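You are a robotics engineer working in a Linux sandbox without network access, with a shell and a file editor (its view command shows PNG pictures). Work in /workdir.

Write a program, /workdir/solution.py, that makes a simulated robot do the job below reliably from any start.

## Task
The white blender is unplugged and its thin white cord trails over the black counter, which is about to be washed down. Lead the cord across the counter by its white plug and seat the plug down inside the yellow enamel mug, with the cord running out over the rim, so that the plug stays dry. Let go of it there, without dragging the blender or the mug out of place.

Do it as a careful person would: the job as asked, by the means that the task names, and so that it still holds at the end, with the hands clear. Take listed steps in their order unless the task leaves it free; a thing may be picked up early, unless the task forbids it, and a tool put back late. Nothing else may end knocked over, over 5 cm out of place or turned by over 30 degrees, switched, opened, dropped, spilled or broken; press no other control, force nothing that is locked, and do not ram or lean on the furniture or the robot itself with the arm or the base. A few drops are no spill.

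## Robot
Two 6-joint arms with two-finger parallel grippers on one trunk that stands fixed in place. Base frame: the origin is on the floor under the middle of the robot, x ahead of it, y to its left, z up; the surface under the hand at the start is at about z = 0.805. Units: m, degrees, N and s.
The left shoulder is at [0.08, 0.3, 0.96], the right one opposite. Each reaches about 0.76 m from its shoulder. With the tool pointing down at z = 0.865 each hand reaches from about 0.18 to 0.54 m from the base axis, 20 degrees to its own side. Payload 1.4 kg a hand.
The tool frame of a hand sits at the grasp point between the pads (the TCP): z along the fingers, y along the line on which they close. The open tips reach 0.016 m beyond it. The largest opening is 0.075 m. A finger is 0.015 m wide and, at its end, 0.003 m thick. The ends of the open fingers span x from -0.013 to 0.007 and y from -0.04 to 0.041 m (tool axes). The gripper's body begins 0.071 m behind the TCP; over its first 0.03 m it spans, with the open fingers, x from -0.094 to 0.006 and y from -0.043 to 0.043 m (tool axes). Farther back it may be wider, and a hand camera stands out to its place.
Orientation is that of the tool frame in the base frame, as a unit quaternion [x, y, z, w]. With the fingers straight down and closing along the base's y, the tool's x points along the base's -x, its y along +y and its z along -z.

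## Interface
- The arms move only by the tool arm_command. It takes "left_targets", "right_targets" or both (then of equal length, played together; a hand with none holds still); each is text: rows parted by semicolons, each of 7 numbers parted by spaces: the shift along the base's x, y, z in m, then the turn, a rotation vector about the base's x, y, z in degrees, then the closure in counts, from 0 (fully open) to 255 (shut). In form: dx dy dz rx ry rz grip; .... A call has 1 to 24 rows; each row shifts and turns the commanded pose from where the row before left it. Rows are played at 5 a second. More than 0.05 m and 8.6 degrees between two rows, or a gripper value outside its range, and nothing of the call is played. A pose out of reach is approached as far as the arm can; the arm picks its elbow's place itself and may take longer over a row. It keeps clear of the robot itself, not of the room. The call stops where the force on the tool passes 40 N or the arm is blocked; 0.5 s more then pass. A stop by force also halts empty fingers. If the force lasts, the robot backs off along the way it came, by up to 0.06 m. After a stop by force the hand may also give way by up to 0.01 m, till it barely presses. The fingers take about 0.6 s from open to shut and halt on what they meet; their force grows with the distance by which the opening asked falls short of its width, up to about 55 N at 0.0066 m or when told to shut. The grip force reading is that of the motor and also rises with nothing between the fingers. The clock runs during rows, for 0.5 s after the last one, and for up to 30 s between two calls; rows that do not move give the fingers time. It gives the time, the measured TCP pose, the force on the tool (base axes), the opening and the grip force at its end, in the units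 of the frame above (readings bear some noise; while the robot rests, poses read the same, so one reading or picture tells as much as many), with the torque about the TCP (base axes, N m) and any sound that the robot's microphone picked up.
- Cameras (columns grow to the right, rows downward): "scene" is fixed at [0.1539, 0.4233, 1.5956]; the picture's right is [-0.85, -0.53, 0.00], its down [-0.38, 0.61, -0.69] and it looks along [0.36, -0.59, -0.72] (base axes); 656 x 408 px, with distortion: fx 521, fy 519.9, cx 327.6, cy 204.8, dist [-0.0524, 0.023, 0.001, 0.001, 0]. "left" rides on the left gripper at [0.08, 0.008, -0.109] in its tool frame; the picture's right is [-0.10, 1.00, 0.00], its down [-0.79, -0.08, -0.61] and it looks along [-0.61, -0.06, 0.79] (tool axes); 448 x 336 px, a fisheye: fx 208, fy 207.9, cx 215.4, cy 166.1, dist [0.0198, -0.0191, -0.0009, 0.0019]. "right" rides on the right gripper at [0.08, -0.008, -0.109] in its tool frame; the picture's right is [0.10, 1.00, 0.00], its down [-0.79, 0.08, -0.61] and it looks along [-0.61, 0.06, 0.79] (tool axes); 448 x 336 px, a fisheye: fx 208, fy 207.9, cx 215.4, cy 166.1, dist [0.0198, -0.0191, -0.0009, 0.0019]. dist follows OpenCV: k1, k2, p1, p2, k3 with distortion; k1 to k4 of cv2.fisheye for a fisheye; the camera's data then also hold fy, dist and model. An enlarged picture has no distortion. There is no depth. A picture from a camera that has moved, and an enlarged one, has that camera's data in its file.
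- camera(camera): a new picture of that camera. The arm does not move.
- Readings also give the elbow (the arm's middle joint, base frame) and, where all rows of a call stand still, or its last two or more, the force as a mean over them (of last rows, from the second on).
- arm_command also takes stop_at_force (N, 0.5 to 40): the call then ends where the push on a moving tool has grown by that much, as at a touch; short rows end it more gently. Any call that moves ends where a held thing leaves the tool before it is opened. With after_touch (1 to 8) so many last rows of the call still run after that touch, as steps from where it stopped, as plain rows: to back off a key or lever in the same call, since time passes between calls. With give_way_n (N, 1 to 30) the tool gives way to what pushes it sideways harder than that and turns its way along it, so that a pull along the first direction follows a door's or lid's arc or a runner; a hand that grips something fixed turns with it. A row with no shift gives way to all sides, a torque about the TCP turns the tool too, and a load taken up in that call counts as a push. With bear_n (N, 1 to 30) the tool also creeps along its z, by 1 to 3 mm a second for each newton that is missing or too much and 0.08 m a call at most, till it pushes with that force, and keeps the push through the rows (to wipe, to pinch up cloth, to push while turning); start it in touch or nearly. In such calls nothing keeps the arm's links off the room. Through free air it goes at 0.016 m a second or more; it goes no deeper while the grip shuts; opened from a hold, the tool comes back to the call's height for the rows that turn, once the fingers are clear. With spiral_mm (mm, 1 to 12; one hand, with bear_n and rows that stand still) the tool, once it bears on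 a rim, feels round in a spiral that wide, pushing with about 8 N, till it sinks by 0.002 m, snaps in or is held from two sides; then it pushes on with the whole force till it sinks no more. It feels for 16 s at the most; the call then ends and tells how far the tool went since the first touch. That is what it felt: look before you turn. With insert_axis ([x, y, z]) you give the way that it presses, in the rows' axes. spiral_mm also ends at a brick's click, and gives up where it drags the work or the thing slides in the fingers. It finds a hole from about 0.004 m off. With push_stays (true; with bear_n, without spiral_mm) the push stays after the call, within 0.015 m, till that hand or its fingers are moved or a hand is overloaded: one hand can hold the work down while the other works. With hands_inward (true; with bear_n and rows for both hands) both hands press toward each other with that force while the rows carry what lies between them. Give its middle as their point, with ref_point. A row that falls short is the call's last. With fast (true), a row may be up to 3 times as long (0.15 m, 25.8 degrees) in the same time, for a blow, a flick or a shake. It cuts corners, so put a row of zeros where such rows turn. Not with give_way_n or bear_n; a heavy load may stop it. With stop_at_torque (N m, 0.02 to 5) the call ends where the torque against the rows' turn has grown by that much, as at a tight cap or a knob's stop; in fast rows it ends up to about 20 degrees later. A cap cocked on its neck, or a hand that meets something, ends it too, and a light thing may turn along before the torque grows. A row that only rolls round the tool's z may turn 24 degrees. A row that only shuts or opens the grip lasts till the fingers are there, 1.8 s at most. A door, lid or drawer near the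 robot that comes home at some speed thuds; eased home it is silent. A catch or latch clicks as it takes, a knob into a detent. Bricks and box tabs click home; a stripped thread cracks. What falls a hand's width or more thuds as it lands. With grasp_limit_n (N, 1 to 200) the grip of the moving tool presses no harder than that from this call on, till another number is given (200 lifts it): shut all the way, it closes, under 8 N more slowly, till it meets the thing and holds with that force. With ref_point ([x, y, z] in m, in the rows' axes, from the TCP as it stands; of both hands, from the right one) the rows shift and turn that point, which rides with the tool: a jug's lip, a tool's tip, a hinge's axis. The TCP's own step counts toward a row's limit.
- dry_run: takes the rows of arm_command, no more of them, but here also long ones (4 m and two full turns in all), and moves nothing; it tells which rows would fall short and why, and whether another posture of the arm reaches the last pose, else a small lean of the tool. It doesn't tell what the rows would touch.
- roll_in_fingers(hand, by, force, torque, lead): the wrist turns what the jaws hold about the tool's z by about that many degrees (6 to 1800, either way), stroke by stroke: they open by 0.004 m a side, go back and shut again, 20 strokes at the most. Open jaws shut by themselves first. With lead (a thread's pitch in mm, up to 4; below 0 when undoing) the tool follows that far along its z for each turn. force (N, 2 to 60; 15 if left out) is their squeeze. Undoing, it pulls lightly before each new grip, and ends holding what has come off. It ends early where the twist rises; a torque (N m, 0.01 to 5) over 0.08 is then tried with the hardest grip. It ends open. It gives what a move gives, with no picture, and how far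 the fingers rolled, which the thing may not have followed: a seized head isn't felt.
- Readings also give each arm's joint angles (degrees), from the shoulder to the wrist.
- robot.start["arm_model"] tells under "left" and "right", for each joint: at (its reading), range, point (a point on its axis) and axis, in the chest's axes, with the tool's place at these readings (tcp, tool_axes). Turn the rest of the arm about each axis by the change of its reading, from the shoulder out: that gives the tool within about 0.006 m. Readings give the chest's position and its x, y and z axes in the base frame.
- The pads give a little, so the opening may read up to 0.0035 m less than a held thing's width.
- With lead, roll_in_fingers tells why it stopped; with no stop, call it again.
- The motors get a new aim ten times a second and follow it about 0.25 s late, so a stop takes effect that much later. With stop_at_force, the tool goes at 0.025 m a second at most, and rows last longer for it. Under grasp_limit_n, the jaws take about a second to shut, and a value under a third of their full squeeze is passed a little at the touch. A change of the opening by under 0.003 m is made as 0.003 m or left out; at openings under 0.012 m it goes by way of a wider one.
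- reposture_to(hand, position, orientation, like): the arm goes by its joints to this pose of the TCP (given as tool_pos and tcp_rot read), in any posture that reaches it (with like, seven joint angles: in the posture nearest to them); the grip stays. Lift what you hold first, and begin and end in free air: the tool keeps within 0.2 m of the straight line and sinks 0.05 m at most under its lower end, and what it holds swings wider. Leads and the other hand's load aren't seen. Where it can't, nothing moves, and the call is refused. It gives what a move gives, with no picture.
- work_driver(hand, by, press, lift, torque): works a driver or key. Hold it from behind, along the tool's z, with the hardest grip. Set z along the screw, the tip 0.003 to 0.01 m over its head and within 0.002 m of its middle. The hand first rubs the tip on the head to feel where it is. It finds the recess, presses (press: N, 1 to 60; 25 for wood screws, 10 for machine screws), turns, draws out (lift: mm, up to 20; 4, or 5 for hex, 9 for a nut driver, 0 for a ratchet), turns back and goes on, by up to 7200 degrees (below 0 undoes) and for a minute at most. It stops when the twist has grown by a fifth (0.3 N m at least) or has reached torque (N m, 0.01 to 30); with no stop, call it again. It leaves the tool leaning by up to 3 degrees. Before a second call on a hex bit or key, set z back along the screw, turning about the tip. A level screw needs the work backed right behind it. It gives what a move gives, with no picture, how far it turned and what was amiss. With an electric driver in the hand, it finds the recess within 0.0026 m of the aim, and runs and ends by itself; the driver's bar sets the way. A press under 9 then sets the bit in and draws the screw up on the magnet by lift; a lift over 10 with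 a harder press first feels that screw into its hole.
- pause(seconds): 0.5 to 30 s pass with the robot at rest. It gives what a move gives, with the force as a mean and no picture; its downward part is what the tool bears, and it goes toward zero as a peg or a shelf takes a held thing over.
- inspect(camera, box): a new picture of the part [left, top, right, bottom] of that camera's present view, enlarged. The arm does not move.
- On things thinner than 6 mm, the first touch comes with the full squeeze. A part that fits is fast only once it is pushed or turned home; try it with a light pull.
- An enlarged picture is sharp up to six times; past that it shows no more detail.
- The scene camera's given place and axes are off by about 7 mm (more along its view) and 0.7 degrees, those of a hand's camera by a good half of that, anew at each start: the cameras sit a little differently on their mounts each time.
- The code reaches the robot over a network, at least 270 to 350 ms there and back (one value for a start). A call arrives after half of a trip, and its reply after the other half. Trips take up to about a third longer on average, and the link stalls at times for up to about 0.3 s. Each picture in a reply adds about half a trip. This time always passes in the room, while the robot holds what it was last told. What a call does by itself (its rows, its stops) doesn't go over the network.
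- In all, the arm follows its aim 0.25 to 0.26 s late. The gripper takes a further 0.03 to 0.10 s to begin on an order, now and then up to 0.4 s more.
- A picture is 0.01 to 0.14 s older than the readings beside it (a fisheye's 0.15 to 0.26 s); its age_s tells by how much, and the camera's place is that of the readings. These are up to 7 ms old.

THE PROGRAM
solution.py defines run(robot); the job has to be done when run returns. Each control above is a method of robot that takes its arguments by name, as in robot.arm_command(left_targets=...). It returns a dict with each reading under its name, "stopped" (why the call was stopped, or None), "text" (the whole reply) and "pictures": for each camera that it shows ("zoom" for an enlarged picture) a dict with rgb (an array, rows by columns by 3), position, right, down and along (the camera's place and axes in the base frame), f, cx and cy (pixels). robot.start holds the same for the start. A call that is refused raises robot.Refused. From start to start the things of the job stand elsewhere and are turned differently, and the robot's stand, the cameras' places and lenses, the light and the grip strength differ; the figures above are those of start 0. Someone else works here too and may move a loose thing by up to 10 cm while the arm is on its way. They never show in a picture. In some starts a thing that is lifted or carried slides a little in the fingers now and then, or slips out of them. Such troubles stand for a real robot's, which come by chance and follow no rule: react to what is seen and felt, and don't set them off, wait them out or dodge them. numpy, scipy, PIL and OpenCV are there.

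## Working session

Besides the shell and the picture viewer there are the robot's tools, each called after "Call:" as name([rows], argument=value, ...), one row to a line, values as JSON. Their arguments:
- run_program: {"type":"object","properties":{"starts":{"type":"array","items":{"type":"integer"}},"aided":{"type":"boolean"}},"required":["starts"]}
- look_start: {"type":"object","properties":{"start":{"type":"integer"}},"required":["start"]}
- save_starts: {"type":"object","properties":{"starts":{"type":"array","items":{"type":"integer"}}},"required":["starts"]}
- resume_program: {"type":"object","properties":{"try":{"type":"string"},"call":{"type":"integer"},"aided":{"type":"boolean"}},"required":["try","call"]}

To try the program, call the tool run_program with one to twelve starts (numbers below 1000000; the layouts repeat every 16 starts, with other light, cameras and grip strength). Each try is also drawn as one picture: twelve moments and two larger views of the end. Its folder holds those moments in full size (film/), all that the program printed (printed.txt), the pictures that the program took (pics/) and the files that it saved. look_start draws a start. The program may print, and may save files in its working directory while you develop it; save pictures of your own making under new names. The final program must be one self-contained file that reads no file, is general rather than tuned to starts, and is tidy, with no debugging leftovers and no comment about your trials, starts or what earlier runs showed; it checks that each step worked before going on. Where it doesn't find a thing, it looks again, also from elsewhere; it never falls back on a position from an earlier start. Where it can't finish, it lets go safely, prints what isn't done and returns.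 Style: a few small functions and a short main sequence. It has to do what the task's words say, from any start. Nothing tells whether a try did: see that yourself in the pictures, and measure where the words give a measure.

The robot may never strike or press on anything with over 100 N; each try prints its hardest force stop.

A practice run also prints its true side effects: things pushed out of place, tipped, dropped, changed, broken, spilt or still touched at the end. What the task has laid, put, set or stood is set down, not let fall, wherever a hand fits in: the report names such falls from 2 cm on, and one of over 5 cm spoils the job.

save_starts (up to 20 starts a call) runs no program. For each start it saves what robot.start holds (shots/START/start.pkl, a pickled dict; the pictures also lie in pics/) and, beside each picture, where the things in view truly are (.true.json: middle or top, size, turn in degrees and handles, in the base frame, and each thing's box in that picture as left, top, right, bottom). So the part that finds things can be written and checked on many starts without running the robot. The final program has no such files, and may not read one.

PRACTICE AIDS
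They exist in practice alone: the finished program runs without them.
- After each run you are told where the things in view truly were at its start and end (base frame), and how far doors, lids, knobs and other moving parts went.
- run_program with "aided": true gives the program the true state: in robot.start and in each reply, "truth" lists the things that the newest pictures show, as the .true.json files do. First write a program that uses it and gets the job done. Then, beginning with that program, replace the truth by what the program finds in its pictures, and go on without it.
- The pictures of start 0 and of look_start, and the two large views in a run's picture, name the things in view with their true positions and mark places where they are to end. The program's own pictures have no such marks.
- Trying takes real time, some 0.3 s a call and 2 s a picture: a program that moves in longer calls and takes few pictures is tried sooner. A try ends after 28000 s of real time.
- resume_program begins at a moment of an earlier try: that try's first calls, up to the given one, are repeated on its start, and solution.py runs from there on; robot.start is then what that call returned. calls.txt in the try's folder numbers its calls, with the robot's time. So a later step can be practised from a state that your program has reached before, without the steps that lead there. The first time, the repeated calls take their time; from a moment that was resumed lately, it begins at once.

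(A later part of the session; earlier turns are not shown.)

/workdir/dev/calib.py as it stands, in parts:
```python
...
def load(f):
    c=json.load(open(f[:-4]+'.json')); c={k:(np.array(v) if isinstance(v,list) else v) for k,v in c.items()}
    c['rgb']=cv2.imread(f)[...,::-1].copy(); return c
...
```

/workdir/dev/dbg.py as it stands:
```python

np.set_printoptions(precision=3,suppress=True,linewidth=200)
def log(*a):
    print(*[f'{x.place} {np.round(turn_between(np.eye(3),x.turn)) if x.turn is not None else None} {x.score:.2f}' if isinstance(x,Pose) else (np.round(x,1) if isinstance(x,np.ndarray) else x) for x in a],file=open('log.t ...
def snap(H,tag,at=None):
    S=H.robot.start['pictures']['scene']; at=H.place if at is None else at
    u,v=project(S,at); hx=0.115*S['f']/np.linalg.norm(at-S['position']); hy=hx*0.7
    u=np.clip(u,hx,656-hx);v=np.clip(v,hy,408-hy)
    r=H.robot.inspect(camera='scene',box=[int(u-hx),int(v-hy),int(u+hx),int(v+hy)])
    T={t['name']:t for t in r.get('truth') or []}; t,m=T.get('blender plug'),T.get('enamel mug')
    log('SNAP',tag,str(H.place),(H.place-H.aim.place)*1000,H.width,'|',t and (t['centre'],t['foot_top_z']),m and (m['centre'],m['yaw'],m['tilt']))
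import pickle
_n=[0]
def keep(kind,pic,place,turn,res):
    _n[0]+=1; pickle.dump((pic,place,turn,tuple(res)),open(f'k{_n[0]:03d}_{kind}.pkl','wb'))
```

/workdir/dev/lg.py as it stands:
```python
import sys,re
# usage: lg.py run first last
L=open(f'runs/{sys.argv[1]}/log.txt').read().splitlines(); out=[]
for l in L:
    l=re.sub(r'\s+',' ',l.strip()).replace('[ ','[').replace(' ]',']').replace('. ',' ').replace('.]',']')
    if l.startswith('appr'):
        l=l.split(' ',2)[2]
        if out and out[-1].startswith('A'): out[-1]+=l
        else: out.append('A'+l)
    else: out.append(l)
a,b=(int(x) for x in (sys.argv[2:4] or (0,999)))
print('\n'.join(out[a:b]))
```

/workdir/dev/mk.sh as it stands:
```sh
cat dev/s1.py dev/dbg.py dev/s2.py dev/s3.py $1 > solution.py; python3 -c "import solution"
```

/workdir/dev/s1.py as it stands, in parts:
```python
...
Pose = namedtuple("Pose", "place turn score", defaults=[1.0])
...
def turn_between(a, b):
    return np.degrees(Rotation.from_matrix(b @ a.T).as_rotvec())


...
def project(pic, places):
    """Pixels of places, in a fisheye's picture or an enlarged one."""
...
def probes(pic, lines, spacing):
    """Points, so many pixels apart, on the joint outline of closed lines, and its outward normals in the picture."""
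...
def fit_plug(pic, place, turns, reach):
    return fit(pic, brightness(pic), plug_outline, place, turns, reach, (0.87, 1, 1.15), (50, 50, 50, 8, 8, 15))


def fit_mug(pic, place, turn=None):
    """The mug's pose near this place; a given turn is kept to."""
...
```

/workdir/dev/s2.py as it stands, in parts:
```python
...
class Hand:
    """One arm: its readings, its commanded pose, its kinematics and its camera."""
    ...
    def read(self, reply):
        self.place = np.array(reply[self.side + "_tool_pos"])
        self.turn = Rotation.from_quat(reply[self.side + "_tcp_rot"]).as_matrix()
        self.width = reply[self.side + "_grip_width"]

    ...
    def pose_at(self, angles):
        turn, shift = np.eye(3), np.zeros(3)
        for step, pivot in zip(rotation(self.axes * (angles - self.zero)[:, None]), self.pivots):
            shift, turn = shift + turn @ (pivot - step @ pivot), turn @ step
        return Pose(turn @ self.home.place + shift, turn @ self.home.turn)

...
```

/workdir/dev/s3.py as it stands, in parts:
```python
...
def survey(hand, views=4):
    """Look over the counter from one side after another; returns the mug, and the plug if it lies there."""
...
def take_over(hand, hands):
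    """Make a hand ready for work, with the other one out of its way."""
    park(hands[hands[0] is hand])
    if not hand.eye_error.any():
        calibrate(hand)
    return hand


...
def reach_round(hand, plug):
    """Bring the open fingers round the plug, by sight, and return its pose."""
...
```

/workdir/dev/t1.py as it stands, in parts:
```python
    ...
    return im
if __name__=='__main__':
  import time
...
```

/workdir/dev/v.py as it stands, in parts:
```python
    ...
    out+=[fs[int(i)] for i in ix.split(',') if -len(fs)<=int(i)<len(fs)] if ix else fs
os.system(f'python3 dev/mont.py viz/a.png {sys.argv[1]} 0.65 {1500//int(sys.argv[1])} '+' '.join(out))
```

Call:
run_program(starts=[3,12,0,1,10,11], aided=true)

```text
start 3: the program ran to its end; ended at 103 s after 67 calls; force stops 0; side effects: none; picture: runs/017_start3/film.png
truly, at the start (base frame, m): blender plug middle [0.65, -0.053, 0.822], turned 106.0 degrees; enamel mug middle [0.637, 0.114, 0.845], turned 82.0 degrees; slice of bread middle [0.549, -0.47, 0.825]; slice of bread middle [0.549, -0.47, 0.812]; corner cupboard door bolt middle [0.472, 0.31, 0.657], slid to 0.0 (shut 0.0, open 0.03); corner cupboard latch middle [0.47, 0.233, 0.604], turned to -0.0 degrees (shut 0.0, open 90.0); aluminium beaker middle [0.62, -0.585, 0.86], turned -90.0 degrees; sandwich press switch middle [0.729, -0.53, 0.833], turned to -7.0 degrees (shut -7.0, open 7.0); coffee maker switch middle [0.8, 0.314, 0.821], turned to -12.0 degrees (shut -12.0, open 12.0); aluminium beaker middle [0.61, -0.67, 0.86], turned -90.0 degrees
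truly, at the end (base frame, m): blender plug middle [0.635, 0.112, 0.853], turned -159.0 degrees; enamel mug middle [0.638, 0.116, 0.845], turned 76.0 degrees; slice of bread middle [0.549, -0.47, 0.825]; slice of bread middle [0.549, -0.47, 0.812]; aluminium beaker middle [0.62, -0.585, 0.86], turned -90.0 degrees; aluminium beaker middle [0.61, -0.67, 0.86], turned -90.0 degrees
truly, parts that move: corner cupboard door bolt slides from 0 (shut) to 30 (open) mm: 0 at the start, 0 to 0 on the way, 0 at the end; corner cupboard latch turns from 0 (shut) to 90 (open) degrees: -0 at the start, -0 to -0 on the way, -0 at the end; sandwich press switch turns from -7 (shut) to 7 (open) degrees: -7 at the start, -7 to -7 on the way, -7 at the end; coffee maker switch turns from -12 (shut) to 12 (open) degrees: -12 at the start, -12 to -12 on the way, -12 at the end; blender dial turns from 0 (shut) to 100 (open) degrees: 0 at the start, 0 to 0 on the way, 0 at the end; blender rotor turns from 0 (shut) to 360 (open) degrees: 0 at the start, 0 to 0 on the way, 0 at the end; sandwich press plate turns from 0 (shut) to 100 (open) degrees: -0 at the start, -0 to -0 on the way, -0 at the end; coffee maker lid turns from 0 (shut) to 93 (open) degrees: -0 at the start, -0 to -0 on the way, -0 at the end
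The plug is in the mug.

start 12: the program ran to its end; ended at 259 s after 196 calls; force stops 0; side effects: none; picture: runs/017_start12/film.png
truly, at the start (base frame, m): blender plug middle [0.55, -0.053, 0.822], turned 95.0 degrees; enamel mug middle [0.461, 0.229, 0.845], turned -158.0 degrees; slice of bread middle [0.449, -0.47, 0.825]; slice of bread middle [0.449, -0.47, 0.812]; corner cupboard door bolt middle [0.372, 0.31, 0.657], slid to 0.0 (shut 0.0, open 0.03); corner cupboard latch middle [0.37, 0.233, 0.604], turned to -0.0 degrees (shut 0.0, open 90.0); aluminium beaker middle [0.52, -0.585, 0.86], turned -90.0 degrees; coffee maker switch middle [0.7, 0.314, 0.821], turned to -12.0 degrees (shut -12.0, open 12.0); sandwich press switch middle [0.629, -0.53, 0.833], turned to -7.0 degrees (shut -7.0, open 7.0); blender dial middle [0.703, 0.101, 0.872], turned to 0.0 degrees (shut 0.0, open 100.0); sandwich press plate middle [0.743, -0.42, 0.898], turned to -0.0 degrees (shut 0.0, open 100.0); coffee carafe middle [0.762, 0.311, 0.904], turned -144.0 degrees; aluminium beaker middle [0.51, -0.67, 0.86], turned -90.0 degrees; sandwich press middle [0.766, -0.42, 0.839], turned -90.0 degrees; coffee maker middle [0.81, 0.329, 0.955], turned -82.0 degrees; blender middle [0.8, 0.115, 0.893], turned -82.0 degrees
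truly, at the end (base frame, m): blender plug middle [0.473, 0.253, 0.849], turned -153.0 degrees; enamel mug middle [0.459, 0.235, 0.845], turned -164.0 degrees; blender cord middle [0.691, 0.054, 0.825]; blender dial middle [0.703, 0.101, 0.872], turned to 0.0 degrees (shut 0.0, open 100.0); slice of bread middle [0.449, -0.47, 0.825]; slice of bread middle [0.449, -0.47, 0.812]; blender rotor middle [0.8, 0.115, 0.987], turned to 0.0 degrees (shut 0.0, open 360.0); blender jug middle [0.797, 0.145, 1.079], turned 96.0 degrees; sandwich press plate middle [0.743, -0.42, 0.898], turned to -0.0 degrees (shut 0.0, open 100.0)
truly, parts that move: corner cupboard door bolt slides from 0 (shut) to 30 (open) mm: 0 at the start, 0 to 0 on the way, 0 at the end; corner cupboard latch turns from 0 (shut) to 90 (open) degrees: -0 at the start, -0 to -0 on the way, -0 at the end; coffee maker switch turns from -12 (shut) to 12 (open) degrees: -12 at the start, -12 to -12 on the way, -12 at the end; sandwich press switch turns from -7 (shut) to 7 (open) degrees: -7 at the start, -7 to -7 on the way, -7 at the end; blender dial turns from 0 (shut) to 100 (open) degrees: 0 at the start, 0 to 0 on the way, 0 at the end; sandwich press plate turns from 0 (shut) to 100 (open) degrees: -0 at the start, -0 to -0 on the way, -0 at the end; blender rotor turns from 0 (shut) to 360 (open) degrees: 0 at the start, 0 to 0 on the way, 0 at the end; coffee maker lid turns from 0 (shut) to 93 (open) degrees: -0 at the start, -0 to -0 on the way, -0 at the end
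Trying again: the mug was not found
Trying again: the mug was not found
Trying again: the mug was not found
Trying again: the mug was not found
Trying again: the mug was not found
Trying again: the mug was not found
Trying again: [0.83 0.39 0.84] is out of the right hand's reach
Not done: the plug is not seated in the mug.

start 0: the program ran to its end; ended at 104 s after 72 calls; force stops 0; side effects: none; picture: runs/017_start0/film.png
truly, at the start (base frame, m): blender plug middle [0.55, -0.153, 0.822], turned 95.0 degrees; enamel mug middle [0.559, 0.07, 0.845], turned 51.0 degrees; corner cupboard door bolt middle [0.372, 0.21, 0.657], slid to 0.0 (shut 0.0, open 0.03); slice of bread middle [0.449, -0.57, 0.825]; slice of bread middle [0.449, -0.57, 0.812]; coffee maker switch middle [0.7, 0.214, 0.821], turned to -12.0 degrees (shut -12.0, open 12.0); corner cupboard latch middle [0.37, 0.133, 0.604], turned to -0.0 degrees (shut 0.0, open 90.0); coffee carafe middle [0.762, 0.211, 0.904], turned -144.0 degrees; aluminium beaker middle [0.52, -0.685, 0.86], turned -90.0 degrees; sandwich press switch middle [0.629, -0.63, 0.833], turned to -7.0 degrees (shut -7.0, open 7.0); blender cord middle [0.79, -0.208, 0.815]; sandwich press plate middle [0.743, -0.52, 0.898], turned to -0.0 degrees (shut 0.0, open 100.0); big water bottle middle [0.795, 0.447, 0.982], turned -84.0 degrees; sandwich press middle [0.766, -0.52, 0.839], turned -90.0 degrees; blender dial middle [0.703, 0.001, 0.872], turned to 0.0 degrees (shut 0.0, open 100.0); coffee maker middle [0.81, 0.229, 0.955], turned -82.0 degrees
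truly, at the end (base frame, m): blender plug middle [0.55, 0.073, 0.853], turned -161.0 degrees; enamel mug middle [0.562, 0.072, 0.845], turned 48.0 degrees; slice of bread middle [0.449, -0.57, 0.825]; slice of bread middle [0.449, -0.57, 0.812]; aluminium beaker middle [0.52, -0.685, 0.86], turned -90.0 degrees; sandwich press switch middle [0.629, -0.63, 0.833], turned to -7.0 degrees (shut -7.0, open 7.0); lid middle [0.795, 0.447, 1.155], turned -84.0 degrees; sandwich press plate middle [0.743, -0.52, 0.898], turned to -0.0 degrees (shut 0.0, open 100.0)
truly, parts that move: corner cupboard door bolt slides from 0 (shut) to 30 (open) mm: 0 at the start, 0 to 0 on the way, 0 at the end; coffee maker switch turns from -12 (shut) to 12 (open) degrees: -12 at the start, -12 to -12 on the way, -12 at the end; corner cupboard latch turns from 0 (shut) to 90 (open) degrees: -0 at the start, -0 to -0 on the way, -0 at the end; sandwich press switch turns from -7 (shut) to 7 (open) degrees: -7 at the start, -7 to -7 on the way, -7 at the end; sandwich press plate turns from 0 (shut) to 100 (open) degrees: -0 at the start, -0 to -0 on the way, -0 at the end; blender dial turns from 0 (shut) to 100 (open) degrees: 0 at the start, 0 to 0 on the way, 0 at the end; blender rotor turns from 0 (shut) to 360 (open) degrees: 0 at the start, 0 to 0 on the way, 0 at the end; coffee maker lid turns from 0 (shut) to 93 (open) degrees: -0 at the start, -0 to -0 on the way, -0 at the end
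The plug is in the mug.

start 1: the program ran to its end; ended at 135 s after 91 calls; force stops 0; side effects: none; picture: runs/017_start1/film.png
truly, at the start (base frame, m): blender plug middle [0.6, -0.103, 0.822], turned 95.0 degrees; enamel mug middle [0.55, 0.195, 0.845], turned 24.0 degrees; corner cupboard door bolt middle [0.422, 0.26, 0.657], slid to 0.0 (shut 0.0, open 0.03); slice of bread middle [0.499, -0.52, 0.825]; slice of bread middle [0.499, -0.52, 0.812]; corner cupboard latch middle [0.42, 0.183, 0.604], turned to -0.0 degrees (shut 0.0, open 90.0); coffee maker switch middle [0.75, 0.264, 0.821], turned to -12.0 degrees (shut -12.0, open 12.0); aluminium beaker middle [0.57, -0.635, 0.86], turned -90.0 degrees; sandwich press switch middle [0.679, -0.58, 0.833], turned to -7.0 degrees (shut -7.0, open 7.0); coffee carafe middle [0.812, 0.261, 0.904], turned -144.0 degrees; sandwich press plate middle [0.793, -0.47, 0.898], turned to -0.0 degrees (shut 0.0, open 100.0); blender dial middle [0.753, 0.051, 0.872], turned to 0.0 degrees (shut 0.0, open 100.0)
truly, at the end (base frame, m): blender plug middle [0.533, 0.205, 0.85], turned -152.0 degrees; enamel mug middle [0.55, 0.198, 0.845], turned 19.0 degrees; slice of bread middle [0.499, -0.52, 0.825]; slice of bread middle [0.499, -0.52, 0.812]; aluminium beaker middle [0.57, -0.635, 0.86], turned -90.0 degrees; aluminium beaker middle [0.56, -0.72, 0.86], turned -90.0 degrees; sandwich press switch middle [0.679, -0.58, 0.833], turned to -7.0 degrees (shut -7.0, open 7.0)
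truly, parts that move: corner cupboard door bolt slides from 0 (shut) to 30 (open) mm: 0 at the start, 0 to 0 on the way, 0 at the end; corner cupboard latch turns from 0 (shut) to 90 (open) degrees: -0 at the start, -0 to -0 on the way, -0 at the end; coffee maker switch turns from -12 (shut) to 12 (open) degrees: -12 at the start, -12 to -12 on the way, -12 at the end; sandwich press switch turns from -7 (shut) to 7 (open) degrees: -7 at the start, -7 to -7 on the way, -7 at the end; sandwich press plate turns from 0 (shut) to 100 (open) degrees: -0 at the start, -0 to -0 on the way, -0 at the end; blender dial turns from 0 (shut) to 100 (open) degrees: 0 at the start, 0 to 0 on the way, 0 at the end; blender rotor turns from 0 (shut) to 360 (open) degrees: 0 at the start, 0 to 0 on the way, 0 at the end; coffee maker lid turns from 0 (shut) to 93 (open) degrees: -0 at the start, -0 to -0 on the way, -0 at the end
The plug is in the mug.

start 10: the program ran to its end; ended at 195 s after 143 calls; force stops 0; side effects: none; picture: runs/017_start10/film.png
truly, at the start (base frame, m): blender plug middle [0.6, -0.103, 0.822], turned 81.0 degrees; enamel mug middle [0.621, 0.059, 0.845], turned 42.0 degrees; corner cupboard door bolt middle [0.422, 0.26, 0.657], slid to 0.0 (shut 0.0, open 0.03); slice of bread middle [0.499, -0.52, 0.825]; slice of bread middle [0.499, -0.52, 0.812]; corner cupboard latch middle [0.42, 0.183, 0.604], turned to -0.0 degrees (shut 0.0, open 90.0); coffee maker switch middle [0.75, 0.264, 0.821], turned to -12.0 degrees (shut -12.0, open 12.0); aluminium beaker middle [0.57, -0.635, 0.86], turned -90.0 degrees; sandwich press switch middle [0.679, -0.58, 0.833], turned to -7.0 degrees (shut -7.0, open 7.0); coffee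 carafe middle [0.812, 0.261, 0.904], turned -144.0 degrees; blender dial middle [0.753, 0.051, 0.872], turned to 0.0 degrees (shut 0.0, open 100.0); sandwich press plate middle [0.793, -0.47, 0.898], turned to -0.0 degrees (shut 0.0, open 100.0)
truly, at the end (base frame, m): blender plug middle [0.6, -0.11, 0.822], turned 96.0 degrees; enamel mug middle [0.621, 0.059, 0.845], turned 42.0 degrees; blender dial middle [0.753, 0.051, 0.872], turned to 0.0 degrees (shut 0.0, open 100.0); blender cord middle [0.868, -0.147, 0.812]; blender rotor middle [0.85, 0.065, 0.987], turned to 0.0 degrees (shut 0.0, open 360.0); blender middle [0.85, 0.065, 0.893], turned -82.0 degrees; blender jug middle [0.847, 0.095, 1.079], turned 96.0 degrees; sandwich press cord middle [0.945, -0.262, 0.884]; blender lid middle [0.85, 0.064, 1.203], turned -81.0 degrees; sandwich press plate middle [0.793, -0.47, 0.898], turned to -0.0 degrees (shut 0.0, open 100.0); sandwich press middle [0.816, -0.47, 0.839], turned -90.0 degrees; slice of bread middle [0.499, -0.52, 0.825]; slice of bread middle [0.499, -0.52, 0.812]; sandwich press plug middle [0.988, -0.34, 1.04], turned -90.0 degrees; coffee maker switch middle [0.75, 0.264, 0.821], turned to -12.0 degrees (shut -12.0, open 12.0)
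truly, parts that move: corner cupboard door bolt slides from 0 (shut) to 30 (open) mm: 0 at the start, 0 to 0 on the way, 0 at the end; corner cupboard latch turns from 0 (shut) to 90 (open) degrees: -0 at the start, -0 to -0 on the way, -0 at the end; coffee maker switch turns from -12 (shut) to 12 (open) degrees: -12 at the start, -12 to -12 on the way, -12 at the end; sandwich press switch turns from -7 (shut) to 7 (open) degrees: -7 at the start, -7 to -7 on the way, -7 at the end; blender dial turns from 0 (shut) to 100 (open) degrees: 0 at the start, 0 to 0 on the way, 0 at the end; sandwich press plate turns from 0 (shut) to 100 (open) degrees: -0 at the start, -0 to -0 on the way, -0 at the end; blender rotor turns from 0 (shut) to 360 (open) degrees: 0 at the start, 0 to 0 on the way, 0 at the end
Trying again: the move fell short
Trying again: the move fell short
Trying again: the move fell short
Trying again: the move fell short
Trying again: the move fell short
Trying again: the move fell short
Trying again: the move fell short
Not done: the plug is not seated in the mug.

start 11: the program ran to its end; ended at 101 s after 69 calls; force stops 0; side effects: none; picture: runs/017_start11/film.png
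truly, at the start (base frame, m): blender plug middle [0.6, -0.153, 0.822], turned 95.0 degrees; enamel mug middle [0.582, 0.065, 0.845], turned -102.0 degrees; corner cupboard door bolt middle [0.422, 0.21, 0.657], slid to 0.0 (shut 0.0, open 0.03); slice of bread middle [0.499, -0.57, 0.825]; slice of bread middle [0.499, -0.57, 0.812]; corner cupboard latch middle [0.42, 0.133, 0.604], turned to -0.0 degrees (shut 0.0, open 90.0); coffee maker switch middle [0.75, 0.214, 0.821], turned to -12.0 degrees (shut -12.0, open 12.0); aluminium beaker middle [0.57, -0.685, 0.86], turned -90.0 degrees; coffee carafe middle [0.812, 0.211, 0.904], turned -144.0 degrees; sandwich press switch middle [0.679, -0.63, 0.833], turned to -7.0 degrees (shut -7.0, open 7.0)
truly, at the end (base frame, m): blender plug middle [0.586, 0.096, 0.855], turned -160.0 degrees; enamel mug middle [0.581, 0.067, 0.845], turned -103.0 degrees; slice of bread middle [0.499, -0.57, 0.825]; slice of bread middle [0.499, -0.57, 0.812]; aluminium beaker middle [0.57, -0.685, 0.86], turned -90.0 degrees
truly, parts that move: corner cupboard door bolt slides from 0 (shut) to 30 (open) mm: 0 at the start, 0 to 0 on the way, 0 at the end; corner cupboard latch turns from 0 (shut) to 90 (open) degrees: -0 at the start, -0 to -0 on the way, -0 at the end; coffee maker switch turns from -12 (shut) to 12 (open) degrees: -12 at the start, -12 to -12 on the way, -12 at the end; sandwich press switch turns from -7 (shut) to 7 (open) degrees: -7 at the start, -7 to -7 on the way, -7 at the end; blender dial turns from 0 (shut) to 100 (open) degrees: 0 at the start, 0 to 0 on the way, 0 at the end; blender rotor turns from 0 (shut) to 360 (open) degrees: 0 at the start, 0 to 0 on the way, 0 at the end; sandwich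 press plate turns from 0 (shut) to 100 (open) degrees: -0 at the start, -0 to -0 on the way, -0 at the end; coffee maker lid turns from 0 (shut) to 93 (open) degrees: -0 at the start, -0 to -0 on the way, -0 at the end
The plug is in the mug.
```

```bash
cd /workdir && echo 12; python3 dev/lg.py 017_start12 0 42; echo; echo 10; python3 dev/lg.py 017_start10 0 24; grep -n "out of reach" runs/017_start10/calls.txt | head -3 | cut -c1-400; sed -n 18,30p runs/017_start10/calls.txt | cut -c1-260
```

```text
12
cal right [-2.8 -1.7 4.8]
mug [0.494 0.223 0.883] [2 2 -0] 0.92
plug [0.545 -0.074 0.814] [-0 2 -5] 0.94
plug [0.549 -0.071 0.819] [-1 0 -6] 0.97
A[-3.6 0 -3][1.5 1 0.4][-0.6 0.1 0.4]
plug [0.551 -0.065 0.82] [-1 1 -5] 0.98
A[1.6 -0.3 0.3][-0.1 0.8 0.3]
plug [0.551 -0.064 0.82] [-0 1 -5] 0.96
tilt 22 miss [0.2 1 -0.3] rot [-0.2 -0.9 -1.4]
shut 0.0233
plug [0.551 -0.066 0.848] [-1 0 -6] 0.97
held [15.8 -0.7 9] slid [0.1 -1.6 -0.2] [0.4 -0.5 1.3] 0.0233
plug [0.553 -0.067 0.942] [-1 -12 -7] 0.97
held [15.7 -0.6 9.5] slid [-0.1 0.1 0.5] [0.4 0.9 0.7] 0.0233
mug [0.476 0.231 0.885] [3 3 0] 0.88
plug [0.488 0.231 0.947] [30 -49 48] 0.62
mug [0.473 0.237 0.884] [3 4 -0] 0.60
again [-2.5 6.2 -1]
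spot [3.4 0.7 4]
A[-2.7 -1.4 -8.9][-1.1 -0 -1.8][0.2 1 2.5][1.4 1.7 5.9][0.8 0.5 0.6][0.1 0.8 1][0.3 0.6 0.4]
SNAP down [0.477 0.238 0.888] [2 -1.1 3.9] 0.0233 | ([0.469, 0.242, 0.873], [0.848, 0.898]) ([0.461, 0.229, 0.845], -158.0, 0)
SNAP open [0.451 0.203 0.954] [4.5 1.8 -4.1] 0.0343 | ([0.472, 0.25, 0.854], [0.824, 0.885]) ([0.459, 0.231, 0.845], -160.0, 0)
cal left [1.1 3.3 5]
mug [0.468 0.235 0.881] [-2 1 -0] 0.86
push tilt 19.629035192964977
A[2 0 4.9][0.9 0.7 1.9][-0.6 0.3 -2.4][0.7 0.6 1.2][0.6 0.3 1.9][0.4 -0.3 1.6]
SNAP push [0.469 0.234 0.874] [2.1 0.4 8.3] 0.0 | ([0.479, 0.251, 0.845], [0.816, 0.874]) ([0.459, 0.234, 0.845], -162.0, 0)
mug [0.468 0.237 0.881] [-2 1 -0] 0.87
SNAP end [0.421 0.243 0.969] [2 0.1 -0.8] 0.0 | ([0.473, 0.252, 0.85], [0.82, 0.881]) ([0.459, 0.234, 0.845], -162.0, 0)
TROUBLE the mug was not found
SNAP trouble [0.42 -0.019 1.033] [0.2 0.6 2.9] 0.075 | ([0.473, 0.252, 0.85], [0.82, 0.881]) ([0.459, 0.234, 0.845], -162.0, 0)
mug [0.465 0.233 0.813] [-5 -12 0] 0.69
TROUBLE the mug was not found
SNAP trouble [0.519 0.052 1.032] [-0.6 2 2.5] 0.075 | ([0.473, 0.252, 0.85], [0.82, 0.881]) ([0.459, 0.234, 0.845], -162.0, 0)
mug [0.493 0.225 0.882] [2 2 -0] 0.93
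plug [0.362 0.061 0.782] [-126 -121 -11] 0.58
plug [0.661 0.071 0.856] [10 -3 -87] 0.46
plug [0.74 0.146 0.798] [-110 -48 28] 0.41
plug [0.944 0.252 0.752] [-168 -36 -5] 0.39
plug [0.814 0.119 0.791] [-62 -13 22] 0.46
plug [0.954 0.455 0.75] [8 -7 41] 0.58
plug [0.734 0.123 0.818] [-21 74 -117] 0.38

10
cal right [-9.4 2.7 1.1]
mug [0.597 0.037 0.867] [-1 2 -0] 0.93
plug [0.588 -0.122 0.805] [-1 2 -1] 0.96
plug [0.595 -0.121 0.812] [-2 2 -2] 0.98
A[-2.9 0.9 -3][1.6 -0.3 -0.7][1 1 2.3]
plug [0.595 -0.114 0.819] [-1 2 -0] 0.96
A[-0.2 0.1 -1.2][0.5 -0.5 -0.4]
plug [0.587 -0.107 0.823] [-1 2 0] 0.96
tilt 26 miss [5.7 7 -7.5] rot [-0.8 -0.8 -2.4]
TROUBLE the move fell short
SNAP trouble [0.602 -0.115 0.842] [0 0 0] 0.0749 | ([0.6, -0.104, 0.822], [0.805, 0.839]) ([0.621, 0.059, 0.845], 42.0, 0)
mug [0.596 0.036 0.869] [-1 2 -0] 0.92
plug [0.588 -0.124 0.807] [-2 2 -0] 0.96
plug [0.595 -0.122 0.812] [-1 2 -1] 0.98
A[-1.3 1.4 -3.4][0.2 1.2 -2.2][-0 0.5 1.2]
plug [0.596 -0.115 0.819] [-1 2 0] 0.98
A[-0.4 1.5 -0.7][0.6 -1.9 1.1]
plug [0.588 -0.108 0.823] [-1 2 1] 0.96
tilt 26 miss [7 9 -6.6] rot [-0.4 -0.4 -1.9]
TROUBLE the move fell short
SNAP trouble [0.605 -0.118 0.844] [0 0 0] 0.0749 | ([0.6, -0.105, 0.822], [0.805, 0.839]) ([0.621, 0.059, 0.845], 42.0, 0)
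mug [0.596 0.037 0.868] [-1 2 -0] 0.92
plug [0.588 -0.124 0.806] [-1 2 0] 0.96
plug [0.595 -0.122 0.812] [-1 2 -0] 0.98
18 26.9 s arm_command
19 27.2 s inspect
20 28.9 s arm_command
21 29.2 s inspect
22 31.0 s arm_command
23 34.5 s arm_command
24 35.6 s arm_command
25 37.4 s arm_command
26 37.7 s camera
27 38.2 s inspect
28 39.1 s camera
29 39.6 s inspect
30 42.4 s arm_command
```

```bash
cd /workdir && cat > dev/t7.py <<'E'
import pickle,time,sys,glob,re
from multiprocessing import Pool
exec(open('dev/s1.py').read())
cv2.setNumThreads(1)
np.set_printoptions(precision=1,suppress=True,linewidth=200)
REFIT=sys.argv[1]!='show'
def one(f):
    pic,place,turn,old=pickle.load(open(f,'rb')); kind=f.split('_')[-1][:-4]; t=time.time(); r=Pose(*old)
    ol=mug_outline if kind in('mug','cord') else plug_outline
    if REFIT: r=fit_mug(pic,place,turn) if ol is mug_outline else fit_plug(pic,place,*turn)
    im=(255*(pic['rgb'][...,::-1]/255.)**0.7).astype(np.uint8).copy()
    for p in project(pic,probes(pic,ol(pic,r),7)[0]): cv2.circle(im,(int(round(p[0])),int(round(p[1]))),1,(0,0,255),-1)
    im=cv2.resize(im,(S,S),interpolation=cv2.INTER_AREA); nm=f[5:].replace('_start','/').replace('.pkl','')
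    cv2.putText(im,f'{nm} {r.score:.2f}',(2,12),0,0.42,(0,255,255),1)
    d=(r.place-old[0])*1000; a=turn_between(old[1],r.turn)
    return nm,old[2],r.score,d,a,time.time()-t,im
fs=[f for a in sys.argv[3:] for f in sorted(glob.glob('runs/'+a))]; C=int(sys.argv[2]); S=min(1500//C,330)
if __name__=='__main__':
    R=Pool(2).map(one,fs); mode=sys.argv[1]
    L=[r for r in R if mode!='bad' or r[1]<=0.7 or r[2]<0.7 or np.linalg.norm(r[3])>4][:C*4]
    if REFIT:
        print('n',len(R),'old/new',np.mean([r[1] for r in R]).round(2),np.mean([r[2] for r in R]).round(2),'t',round(max(r[5] for r in R),1))
        for r in L: print(r[0],f'{r[1]:.2f}>{r[2]:.2f}',r[3],r[4])
    ims=[r[6] for r in L]
    while len(ims)%C or not ims: ims.append(np.zeros((S,S,3),np.uint8))
    cv2.imwrite('viz/a.png',np.vstack([np.hstack(ims[k:k+C]) for k in range(0,len(ims),C)]))
E
python3 dev/t7.py show 4 '017_start10/k00[2-5]*' '017_start12/k00[2-5]*'; for s in 3 0 1 11; do echo $s; python3 dev/lg.py 017_start$s | grep -v "^SNAP\|^mug\|^cal" | awk '/^shut/{print;exit}{print}'; done
```

```text
3
plug [0.65 -0.05 0.828] [0 -3 1] 0.96
plug [0.652 -0.06 0.826] [-0 -3 0] 0.93
A[-0.8 1.7 -1.3][2.5 0.2 1.1][0.6 -0.2 1]
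plug [0.652 -0.062 0.825] [0 -2 1] 0.96
A[-0.6 0.4 -0.7][0.2 0.3 1.5]
plug [0.651 -0.062 0.825] [-0 -2 -0] 0.83
tilt 48 miss [1.4 -1.1 0] rot [0.1 -2.1 0.5]
shut 0.0231
0
plug [0.558 -0.16 0.827] [-2 -2 0] 0.96
plug [0.552 -0.162 0.824] [-2 -2 0] 0.97
A[-1 1.5 -0.8][-1.5 -1.4 -2.2][-0.7 0.4 -0.2]
plug [0.551 -0.162 0.823] [-1 -2 1] 0.99
A[-0.5 0.2 -0.1][1.2 -0.1 -0.6]
plug [0.551 -0.162 0.823] [-1 -2 1] 0.99
tilt 16 miss [1.3 -0.2 -1] rot [-0 -0.8 -0.6]
shut 0.0234
1
plug [0.605 -0.104 0.829] [1 -3 -0] 0.96
plug [0.603 -0.11 0.826] [1 -3 -1] 0.98
A[1.2 1.8 -1.2][-3.5 -1.4 -3.8][1.8 0.9 0.1]
plug [0.6 -0.111 0.826] [0 -4 -1] 0.94
A[-0 -0.6 2][-2.7 -1.7 -2.7]
plug [0.6 -0.111 0.825] [1 -3 -1] 0.93
tilt 32 miss [-3.7 2 0.2] rot [-0.6 0.2 -0.2]
plug [0.601 -0.108 0.828] [1 -3 -0] 0.98
A[-3.1 1.4 12.6][-4.4 -1.5 -2.5][2.7 0.6 1.5]
plug [0.6 -0.111 0.826] [0 -4 -1] 0.93
A[0.2 -0.5 3][-4.2 -0.3 -4.7]
plug [0.6 -0.111 0.825] [1 -2 -1] 0.97
tilt 32 miss [-5.7 0.5 -0.4] rot [-0.1 -0.4 0.3]
plug [0.601 -0.107 0.828] [1 -3 -1] 0.98
A[-2.9 2.5 10.6][-2.4 -0.4 -0.6][0.4 0.5 1.2]
plug [0.6 -0.111 0.826] [0 -4 -1] 0.94
A[-2.2 -2.1 -1.6][2.5 1.8 1.7]
plug [0.6 -0.111 0.825] [1 -4 -1] 0.97
tilt 32 miss [3.6 -2.4 0.6] rot [-0.2 -0.1 -0.2]
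shut 0.0232
11
plug [0.599 -0.164 0.82] [-1 -1 -1] 0.97
plug [0.599 -0.165 0.821] [-1 -1 -1] 0.98
A[-2.6 0.5 -5.8][1.4 1.4 0.9][1 -0.1 0.2]
plug [0.6 -0.164 0.821] [-0 -1 -1] 0.98
A[-0.3 -0.1 0.3][-0.4 0.6 0.6]
plug [0.601 -0.163 0.821] [-0 0 -1] 0.95
tilt 26 miss [-0.1 -0.1 0.5] rot [-0.1 -1.6 -0.6]
shut 0.0235
```

View /workdir/viz/a.png

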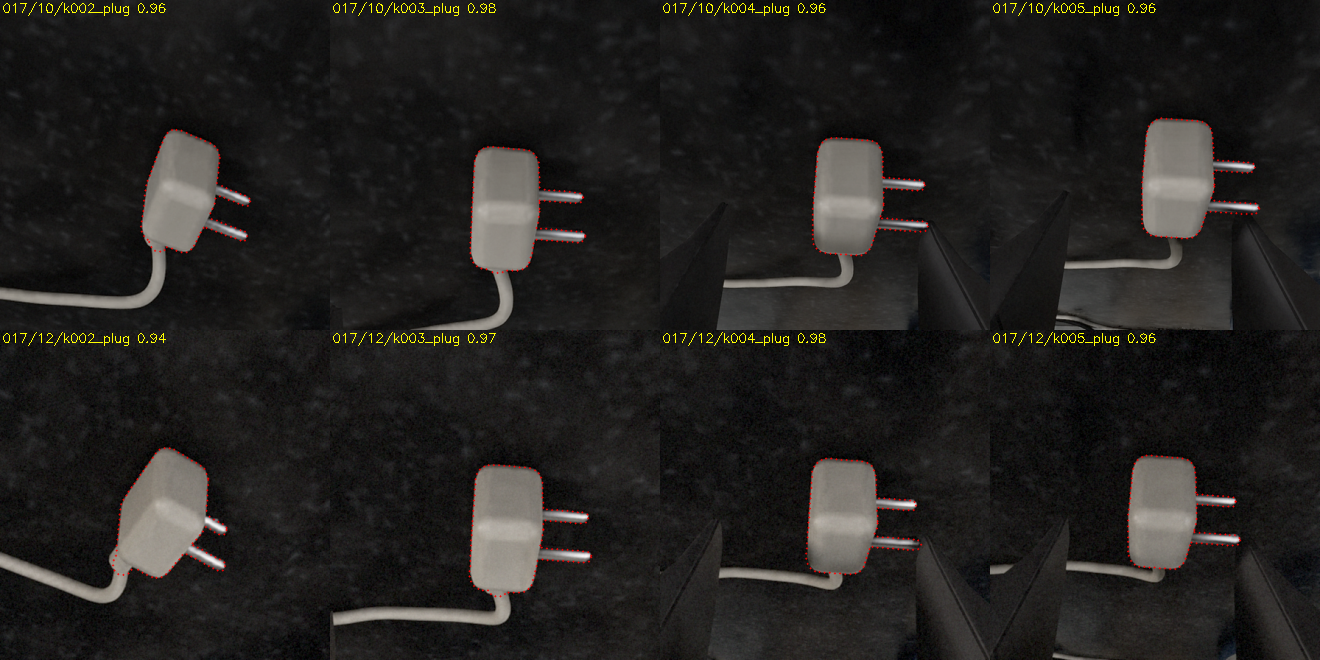

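```bash
cd /workdir && cat > dev/x4.py <<'E'
def ik(H,place,turn):
    def miss(a):
        p=H.pose_at(a); return np.r_[1000*(p.place-place),5*turn_between(p.turn,turn)]
    return least_squares(miss,H.zero).x
_mv=Hand.move
def mv(self,*a,**k):
    try: _mv(self,*a,**k)
    finally:
        if self.side=='right' and self.place[2]<0.93:
            q=ik(self,self.place,self.turn); c=ik(self,*self.aim[:2])
            print('J',np.round(q,2),'lag',np.round(c-q,2),file=open('log.txt','a'))
Hand.move=mv
def run(robot):
    hands=[Hand(robot,'right'),Hand(robot,'left')]
    ac=robot.arm_command
    def ac2(**k):
        r=ac(**k)
        if 'reach' in r['text']: log(r['text'][:500])
        return r
    robot.arm_command=ac2
    mug,plug=survey(take_over(hands[0],hands))
    try: reach_round(hands[0],plug)
    except Trouble as t: print(t)
E
sh dev/mk.sh dev/x4.py
```

```text
(no output)
```

Call:
run_program(starts=[10,1], aided=true)

```text
start 10: the program ran to its end; ended at 29 s after 20 calls; force stops 0; side effects: none; picture: runs/018_start10/film.png
truly, at the start (base frame, m): blender plug middle [0.6, -0.103, 0.822], turned 81.0 degrees; enamel mug middle [0.621, 0.059, 0.845], turned 42.0 degrees; corner cupboard door bolt middle [0.422, 0.26, 0.657], slid to 0.0 (shut 0.0, open 0.03); slice of bread middle [0.499, -0.52, 0.825]; slice of bread middle [0.499, -0.52, 0.812]; corner cupboard latch middle [0.42, 0.183, 0.604], turned to -0.0 degrees (shut 0.0, open 90.0); coffee maker switch middle [0.75, 0.264, 0.821], turned to -12.0 degrees (shut -12.0, open 12.0); aluminium beaker middle [0.57, -0.635, 0.86], turned -90.0 degrees; sandwich press switch middle [0.679, -0.58, 0.833], turned to -7.0 degrees (shut -7.0, open 7.0); coffee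 carafe middle [0.812, 0.261, 0.904], turned -144.0 degrees; blender dial middle [0.753, 0.051, 0.872], turned to 0.0 degrees (shut 0.0, open 100.0); sandwich press plate middle [0.793, -0.47, 0.898], turned to -0.0 degrees (shut 0.0, open 100.0)
truly, at the end (base frame, m): blender plug middle [0.605, -0.106, 0.822], turned 87.0 degrees; enamel mug middle [0.621, 0.059, 0.845], turned 42.0 degrees; blender dial middle [0.753, 0.051, 0.872], turned to 0.0 degrees (shut 0.0, open 100.0); blender cord middle [0.869, -0.149, 0.812]; blender middle [0.85, 0.065, 0.893], turned -82.0 degrees; blender rotor middle [0.85, 0.065, 0.987], turned to 0.0 degrees (shut 0.0, open 360.0); sandwich press cord middle [0.945, -0.262, 0.884]; blender jug middle [0.847, 0.095, 1.079], turned 96.0 degrees; sandwich press plate middle [0.793, -0.47, 0.898], turned to -0.0 degrees (shut 0.0, open 100.0); sandwich press middle [0.816, -0.47, 0.839], turned -90.0 degrees; coffee maker switch middle [0.75, 0.264, 0.821], turned to -12.0 degrees (shut -12.0, open 12.0); slice of bread middle [0.499, -0.52, 0.812]; corner cupboard latch middle [0.42, 0.183, 0.604], turned to -0.0 degrees (shut 0.0, open 90.0); coffee carafe middle [0.812, 0.261, 0.904], turned -144.0 degrees
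truly, parts that move: corner cupboard door bolt slides from 0 (shut) to 30 (open) mm: 0 at the start, 0 to 0 on the way, 0 at the end; corner cupboard latch turns from 0 (shut) to 90 (open) degrees: -0 at the start, -0 to -0 on the way, -0 at the end; coffee maker switch turns from -12 (shut) to 12 (open) degrees: -12 at the start, -12 to -12 on the way, -12 at the end; sandwich press switch turns from -7 (shut) to 7 (open) degrees: -7 at the start, -7 to -7 on the way, -7 at the end; blender dial turns from 0 (shut) to 100 (open) degrees: 0 at the start, 0 to 0 on the way, 0 at the end; sandwich press plate turns from 0 (shut) to 100 (open) degrees: -0 at the start, -0 to -0 on the way, -0 at the end; blender rotor turns from 0 (shut) to 360 (open) degrees: 0 at the start, 0 to 0 on the way, 0 at the end
the move fell short

start 1: the program ran to its end; ended at 28 s after 19 calls; force stops 0; side effects: none; picture: runs/018_start1/film.png
truly, at the start (base frame, m): blender plug middle [0.6, -0.103, 0.822], turned 95.0 degrees; enamel mug middle [0.55, 0.195, 0.845], turned 24.0 degrees; corner cupboard door bolt middle [0.422, 0.26, 0.657], slid to 0.0 (shut 0.0, open 0.03); slice of bread middle [0.499, -0.52, 0.825]; slice of bread middle [0.499, -0.52, 0.812]; corner cupboard latch middle [0.42, 0.183, 0.604], turned to -0.0 degrees (shut 0.0, open 90.0); coffee maker switch middle [0.75, 0.264, 0.821], turned to -12.0 degrees (shut -12.0, open 12.0); aluminium beaker middle [0.57, -0.635, 0.86], turned -90.0 degrees; sandwich press switch middle [0.679, -0.58, 0.833], turned to -7.0 degrees (shut -7.0, open 7.0); coffee carafe middle [0.812, 0.261, 0.904], turned -144.0 degrees; sandwich press plate middle [0.793, -0.47, 0.898], turned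 to -0.0 degrees (shut 0.0, open 100.0); blender dial middle [0.753, 0.051, 0.872], turned to 0.0 degrees (shut 0.0, open 100.0)
truly, at the end (base frame, m): blender plug middle [0.6, -0.103, 0.822], turned 95.0 degrees; enamel mug middle [0.55, 0.195, 0.845], turned 24.0 degrees; blender dial middle [0.753, 0.051, 0.872], turned to 0.0 degrees (shut 0.0, open 100.0); blender cord middle [0.84, -0.158, 0.815]; blender middle [0.85, 0.065, 0.893], turned -82.0 degrees; blender rotor middle [0.85, 0.065, 0.987], turned to 0.0 degrees (shut 0.0, open 360.0); sandwich press cord middle [0.945, -0.262, 0.884]; blender jug middle [0.847, 0.095, 1.079], turned 96.0 degrees; coffee maker switch middle [0.75, 0.264, 0.821], turned to -12.0 degrees (shut -12.0, open 12.0); sandwich press plate middle [0.793, -0.47, 0.898], turned to -0.0 degrees (shut 0.0, open 100.0); sandwich press middle [0.816, -0.47, 0.839], turned -90.0 degrees; corner cupboard latch middle [0.42, 0.183, 0.604], turned to -0.0 degrees (shut 0.0, open 90.0); coffee carafe middle [0.812, 0.261, 0.904], turned -144.0 degrees
truly, parts that move: corner cupboard door bolt slides from 0 (shut) to 30 (open) mm: 0 at the start, 0 to 0 on the way, 0 at the end; corner cupboard latch turns from 0 (shut) to 90 (open) degrees: -0 at the start, -0 to -0 on the way, -0 at the end; coffee maker switch turns from -12 (shut) to 12 (open) degrees: -12 at the start, -12 to -12 on the way, -12 at the end; sandwich press switch turns from -7 (shut) to 7 (open) degrees: -7 at the start, -7 to -7 on the way, -7 at the end; sandwich press plate turns from 0 (shut) to 100 (open) degrees: -0 at the start, -0 to -0 on the way, -0 at the end; blender dial turns from 0 (shut) to 100 (open) degrees: 0 at the start, 0 to 0 on the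 way, 0 at the end; blender rotor turns from 0 (shut) to 360 (open) degrees: 0 at the start, 0 to 0 on the way, 0 at the end
```

```bash
cd /workdir && for s in 10 1; do sed 's/  */ /g' runs/018_start$s/log.txt | head -42; echo; done
```

```text
cal right [-9.5 2.5 1.7]
mug [0.598 0.036 0.867] [-1. 2. -0.] 0.93
plug [ 0.589 -0.123 0.805] [-1. 2. -1.] 0.97
J [ 22.36 40.44 64.03 50.69 100.14 21.53] lag [-0.21 0.59 0.49 -0.34 -0.1 -0.24]
plug [ 0.595 -0.121 0.812] [-2. 2. -2.] 0.98
J [ 21.19 54.72 52.6 50.96 100.37 20.6 ] lag [-0.27 1.11 -1.33 0.36 0.4 -0.06]
 appr 0.05 [-3.9 0.5 -4. ]
J [ 20.37 61.08 42.93 53.76 100.44 20.3 ] lag [-0.16 1.06 -1.04 0.5 0.06 -0.44]
 appr 0.03 [ 1.6 -0.5 0.3]
J [ 20.27 64.55 37.71 55.14 100.11 20. ] lag [-0.34 1.37 -1.03 0.49 0.29 -0.41]
 appr 0.017 [0.6 2.5 3.2]
plug [ 0.599 -0.115 0.818] [-1. 2. -2.] 0.99
J [ 20.08 72.77 22.66 62.37 100.19 20.06] lag [-0.13 0.7 -0.17 -0.09 0.22 -0.45]
 appr 0.008 [ 0.6 -2.1 -2.2]
J [ 19.73 77.85 13.76 66.13 100.1 19.96] lag [ 0.16 0.46 0. -0.26 0.28 -0.44]
 appr 0 [-1. -4. -2.6]
plug [ 0.592 -0.112 0.82 ] [-1. 2. -2.] 0.95
tilt 26 miss [ 4. 6.2 -6.6] rot [-0.4 -0.7 -0.6]
time: 28.5
left_tool_pos: [0.3586, 0.4192, 1.0987]
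left_tcp_rot: [-0.001, 0.941, 0.0, 0.337]
left_force: [1.3, 0.5, 2.1]
left_ft_torque: [0.03, 0.04, 0.04]
left_grip_width: 0.0749
left_grasp_force: 0.1
left_joint angles: [-27.7, -8.9, 0.0, 90.7, 62.2, 72.9, -21.9]
left_elbow: [0.0422, 0.2901, 1.221]
right_tool_pos: [0.6084, -0.1176, 0.8305]
right_tcp_rot: [0.019, 0.977, -0.016, 0.211]
right_force: [-2.0, -0.1, 1.1]
right_ft_torque: [0.08, -0.05, -0.04]
right_grip_width: 0.0749
right_grasp_force:
J [ 19.84 77.86 13.76 66.04 100.18 20.05] lag [0. 0. 0. 0. 0. 0.]

cal right [ 3.6 -1.1 -0. ]
mug [0.53 0.188 0.899] [ 2. -2. 0.] 0.94
plug [ 0.605 -0.104 0.828] [ 1. -3. -0.] 0.96
J [ 24.25 40.13 66.2 43.46 102.94 21.34] lag [-0.14 0.76 0.3 -0.46 -0.22 -0.16]
plug [ 0.602 -0.109 0.827] [ 1. -3. -0.] 0.98
J [ 22.43 44.97 69.28 32.13 102.28 19.8 ] lag [-0.07 0.3 1.22 -0.94 -0.01 -0.4 ]
 appr 0.05 [2.4 1.2 0.6]
J [ 21.95 48.28 67.48 31.37 102.16 19.32] lag [-0.22 0.67 -0.14 -0.81 -0.24 -0.46]
 appr 0.03 [-4.4 -0.8 -4.2]
J [ 21.44 51.8 62.72 31.72 101.83 18.93] lag [-0.16 0.65 -0.31 0.19 -0.16 -0.45]
 appr 0.017 [ 1.7 0.7 -0.7]
plug [ 0.6 -0.111 0.826] [ 0. -4. -1.] 0.95
J [ 21.13 52.41 62.7 31.63 101.72 18.71] lag [-0.19 0.71 -0.11 -0.64 -0.22 -0.53]
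 appr 0.008 [-2. -0.6 0.5]
J [ 20.87 54.44 60.48 31.64 101.62 18.46] lag [-0.17 0.97 -0.77 -0.09 -0.25 -0.48]
 appr 0 [-0.9 -0.6 -0.3]
plug [ 0.6 -0.111 0.825] [ 1. -3. -1.] 0.95
tilt 32 miss [-0.6 0.8 1. ] rot [-0.2 0.3 -0.2]
```

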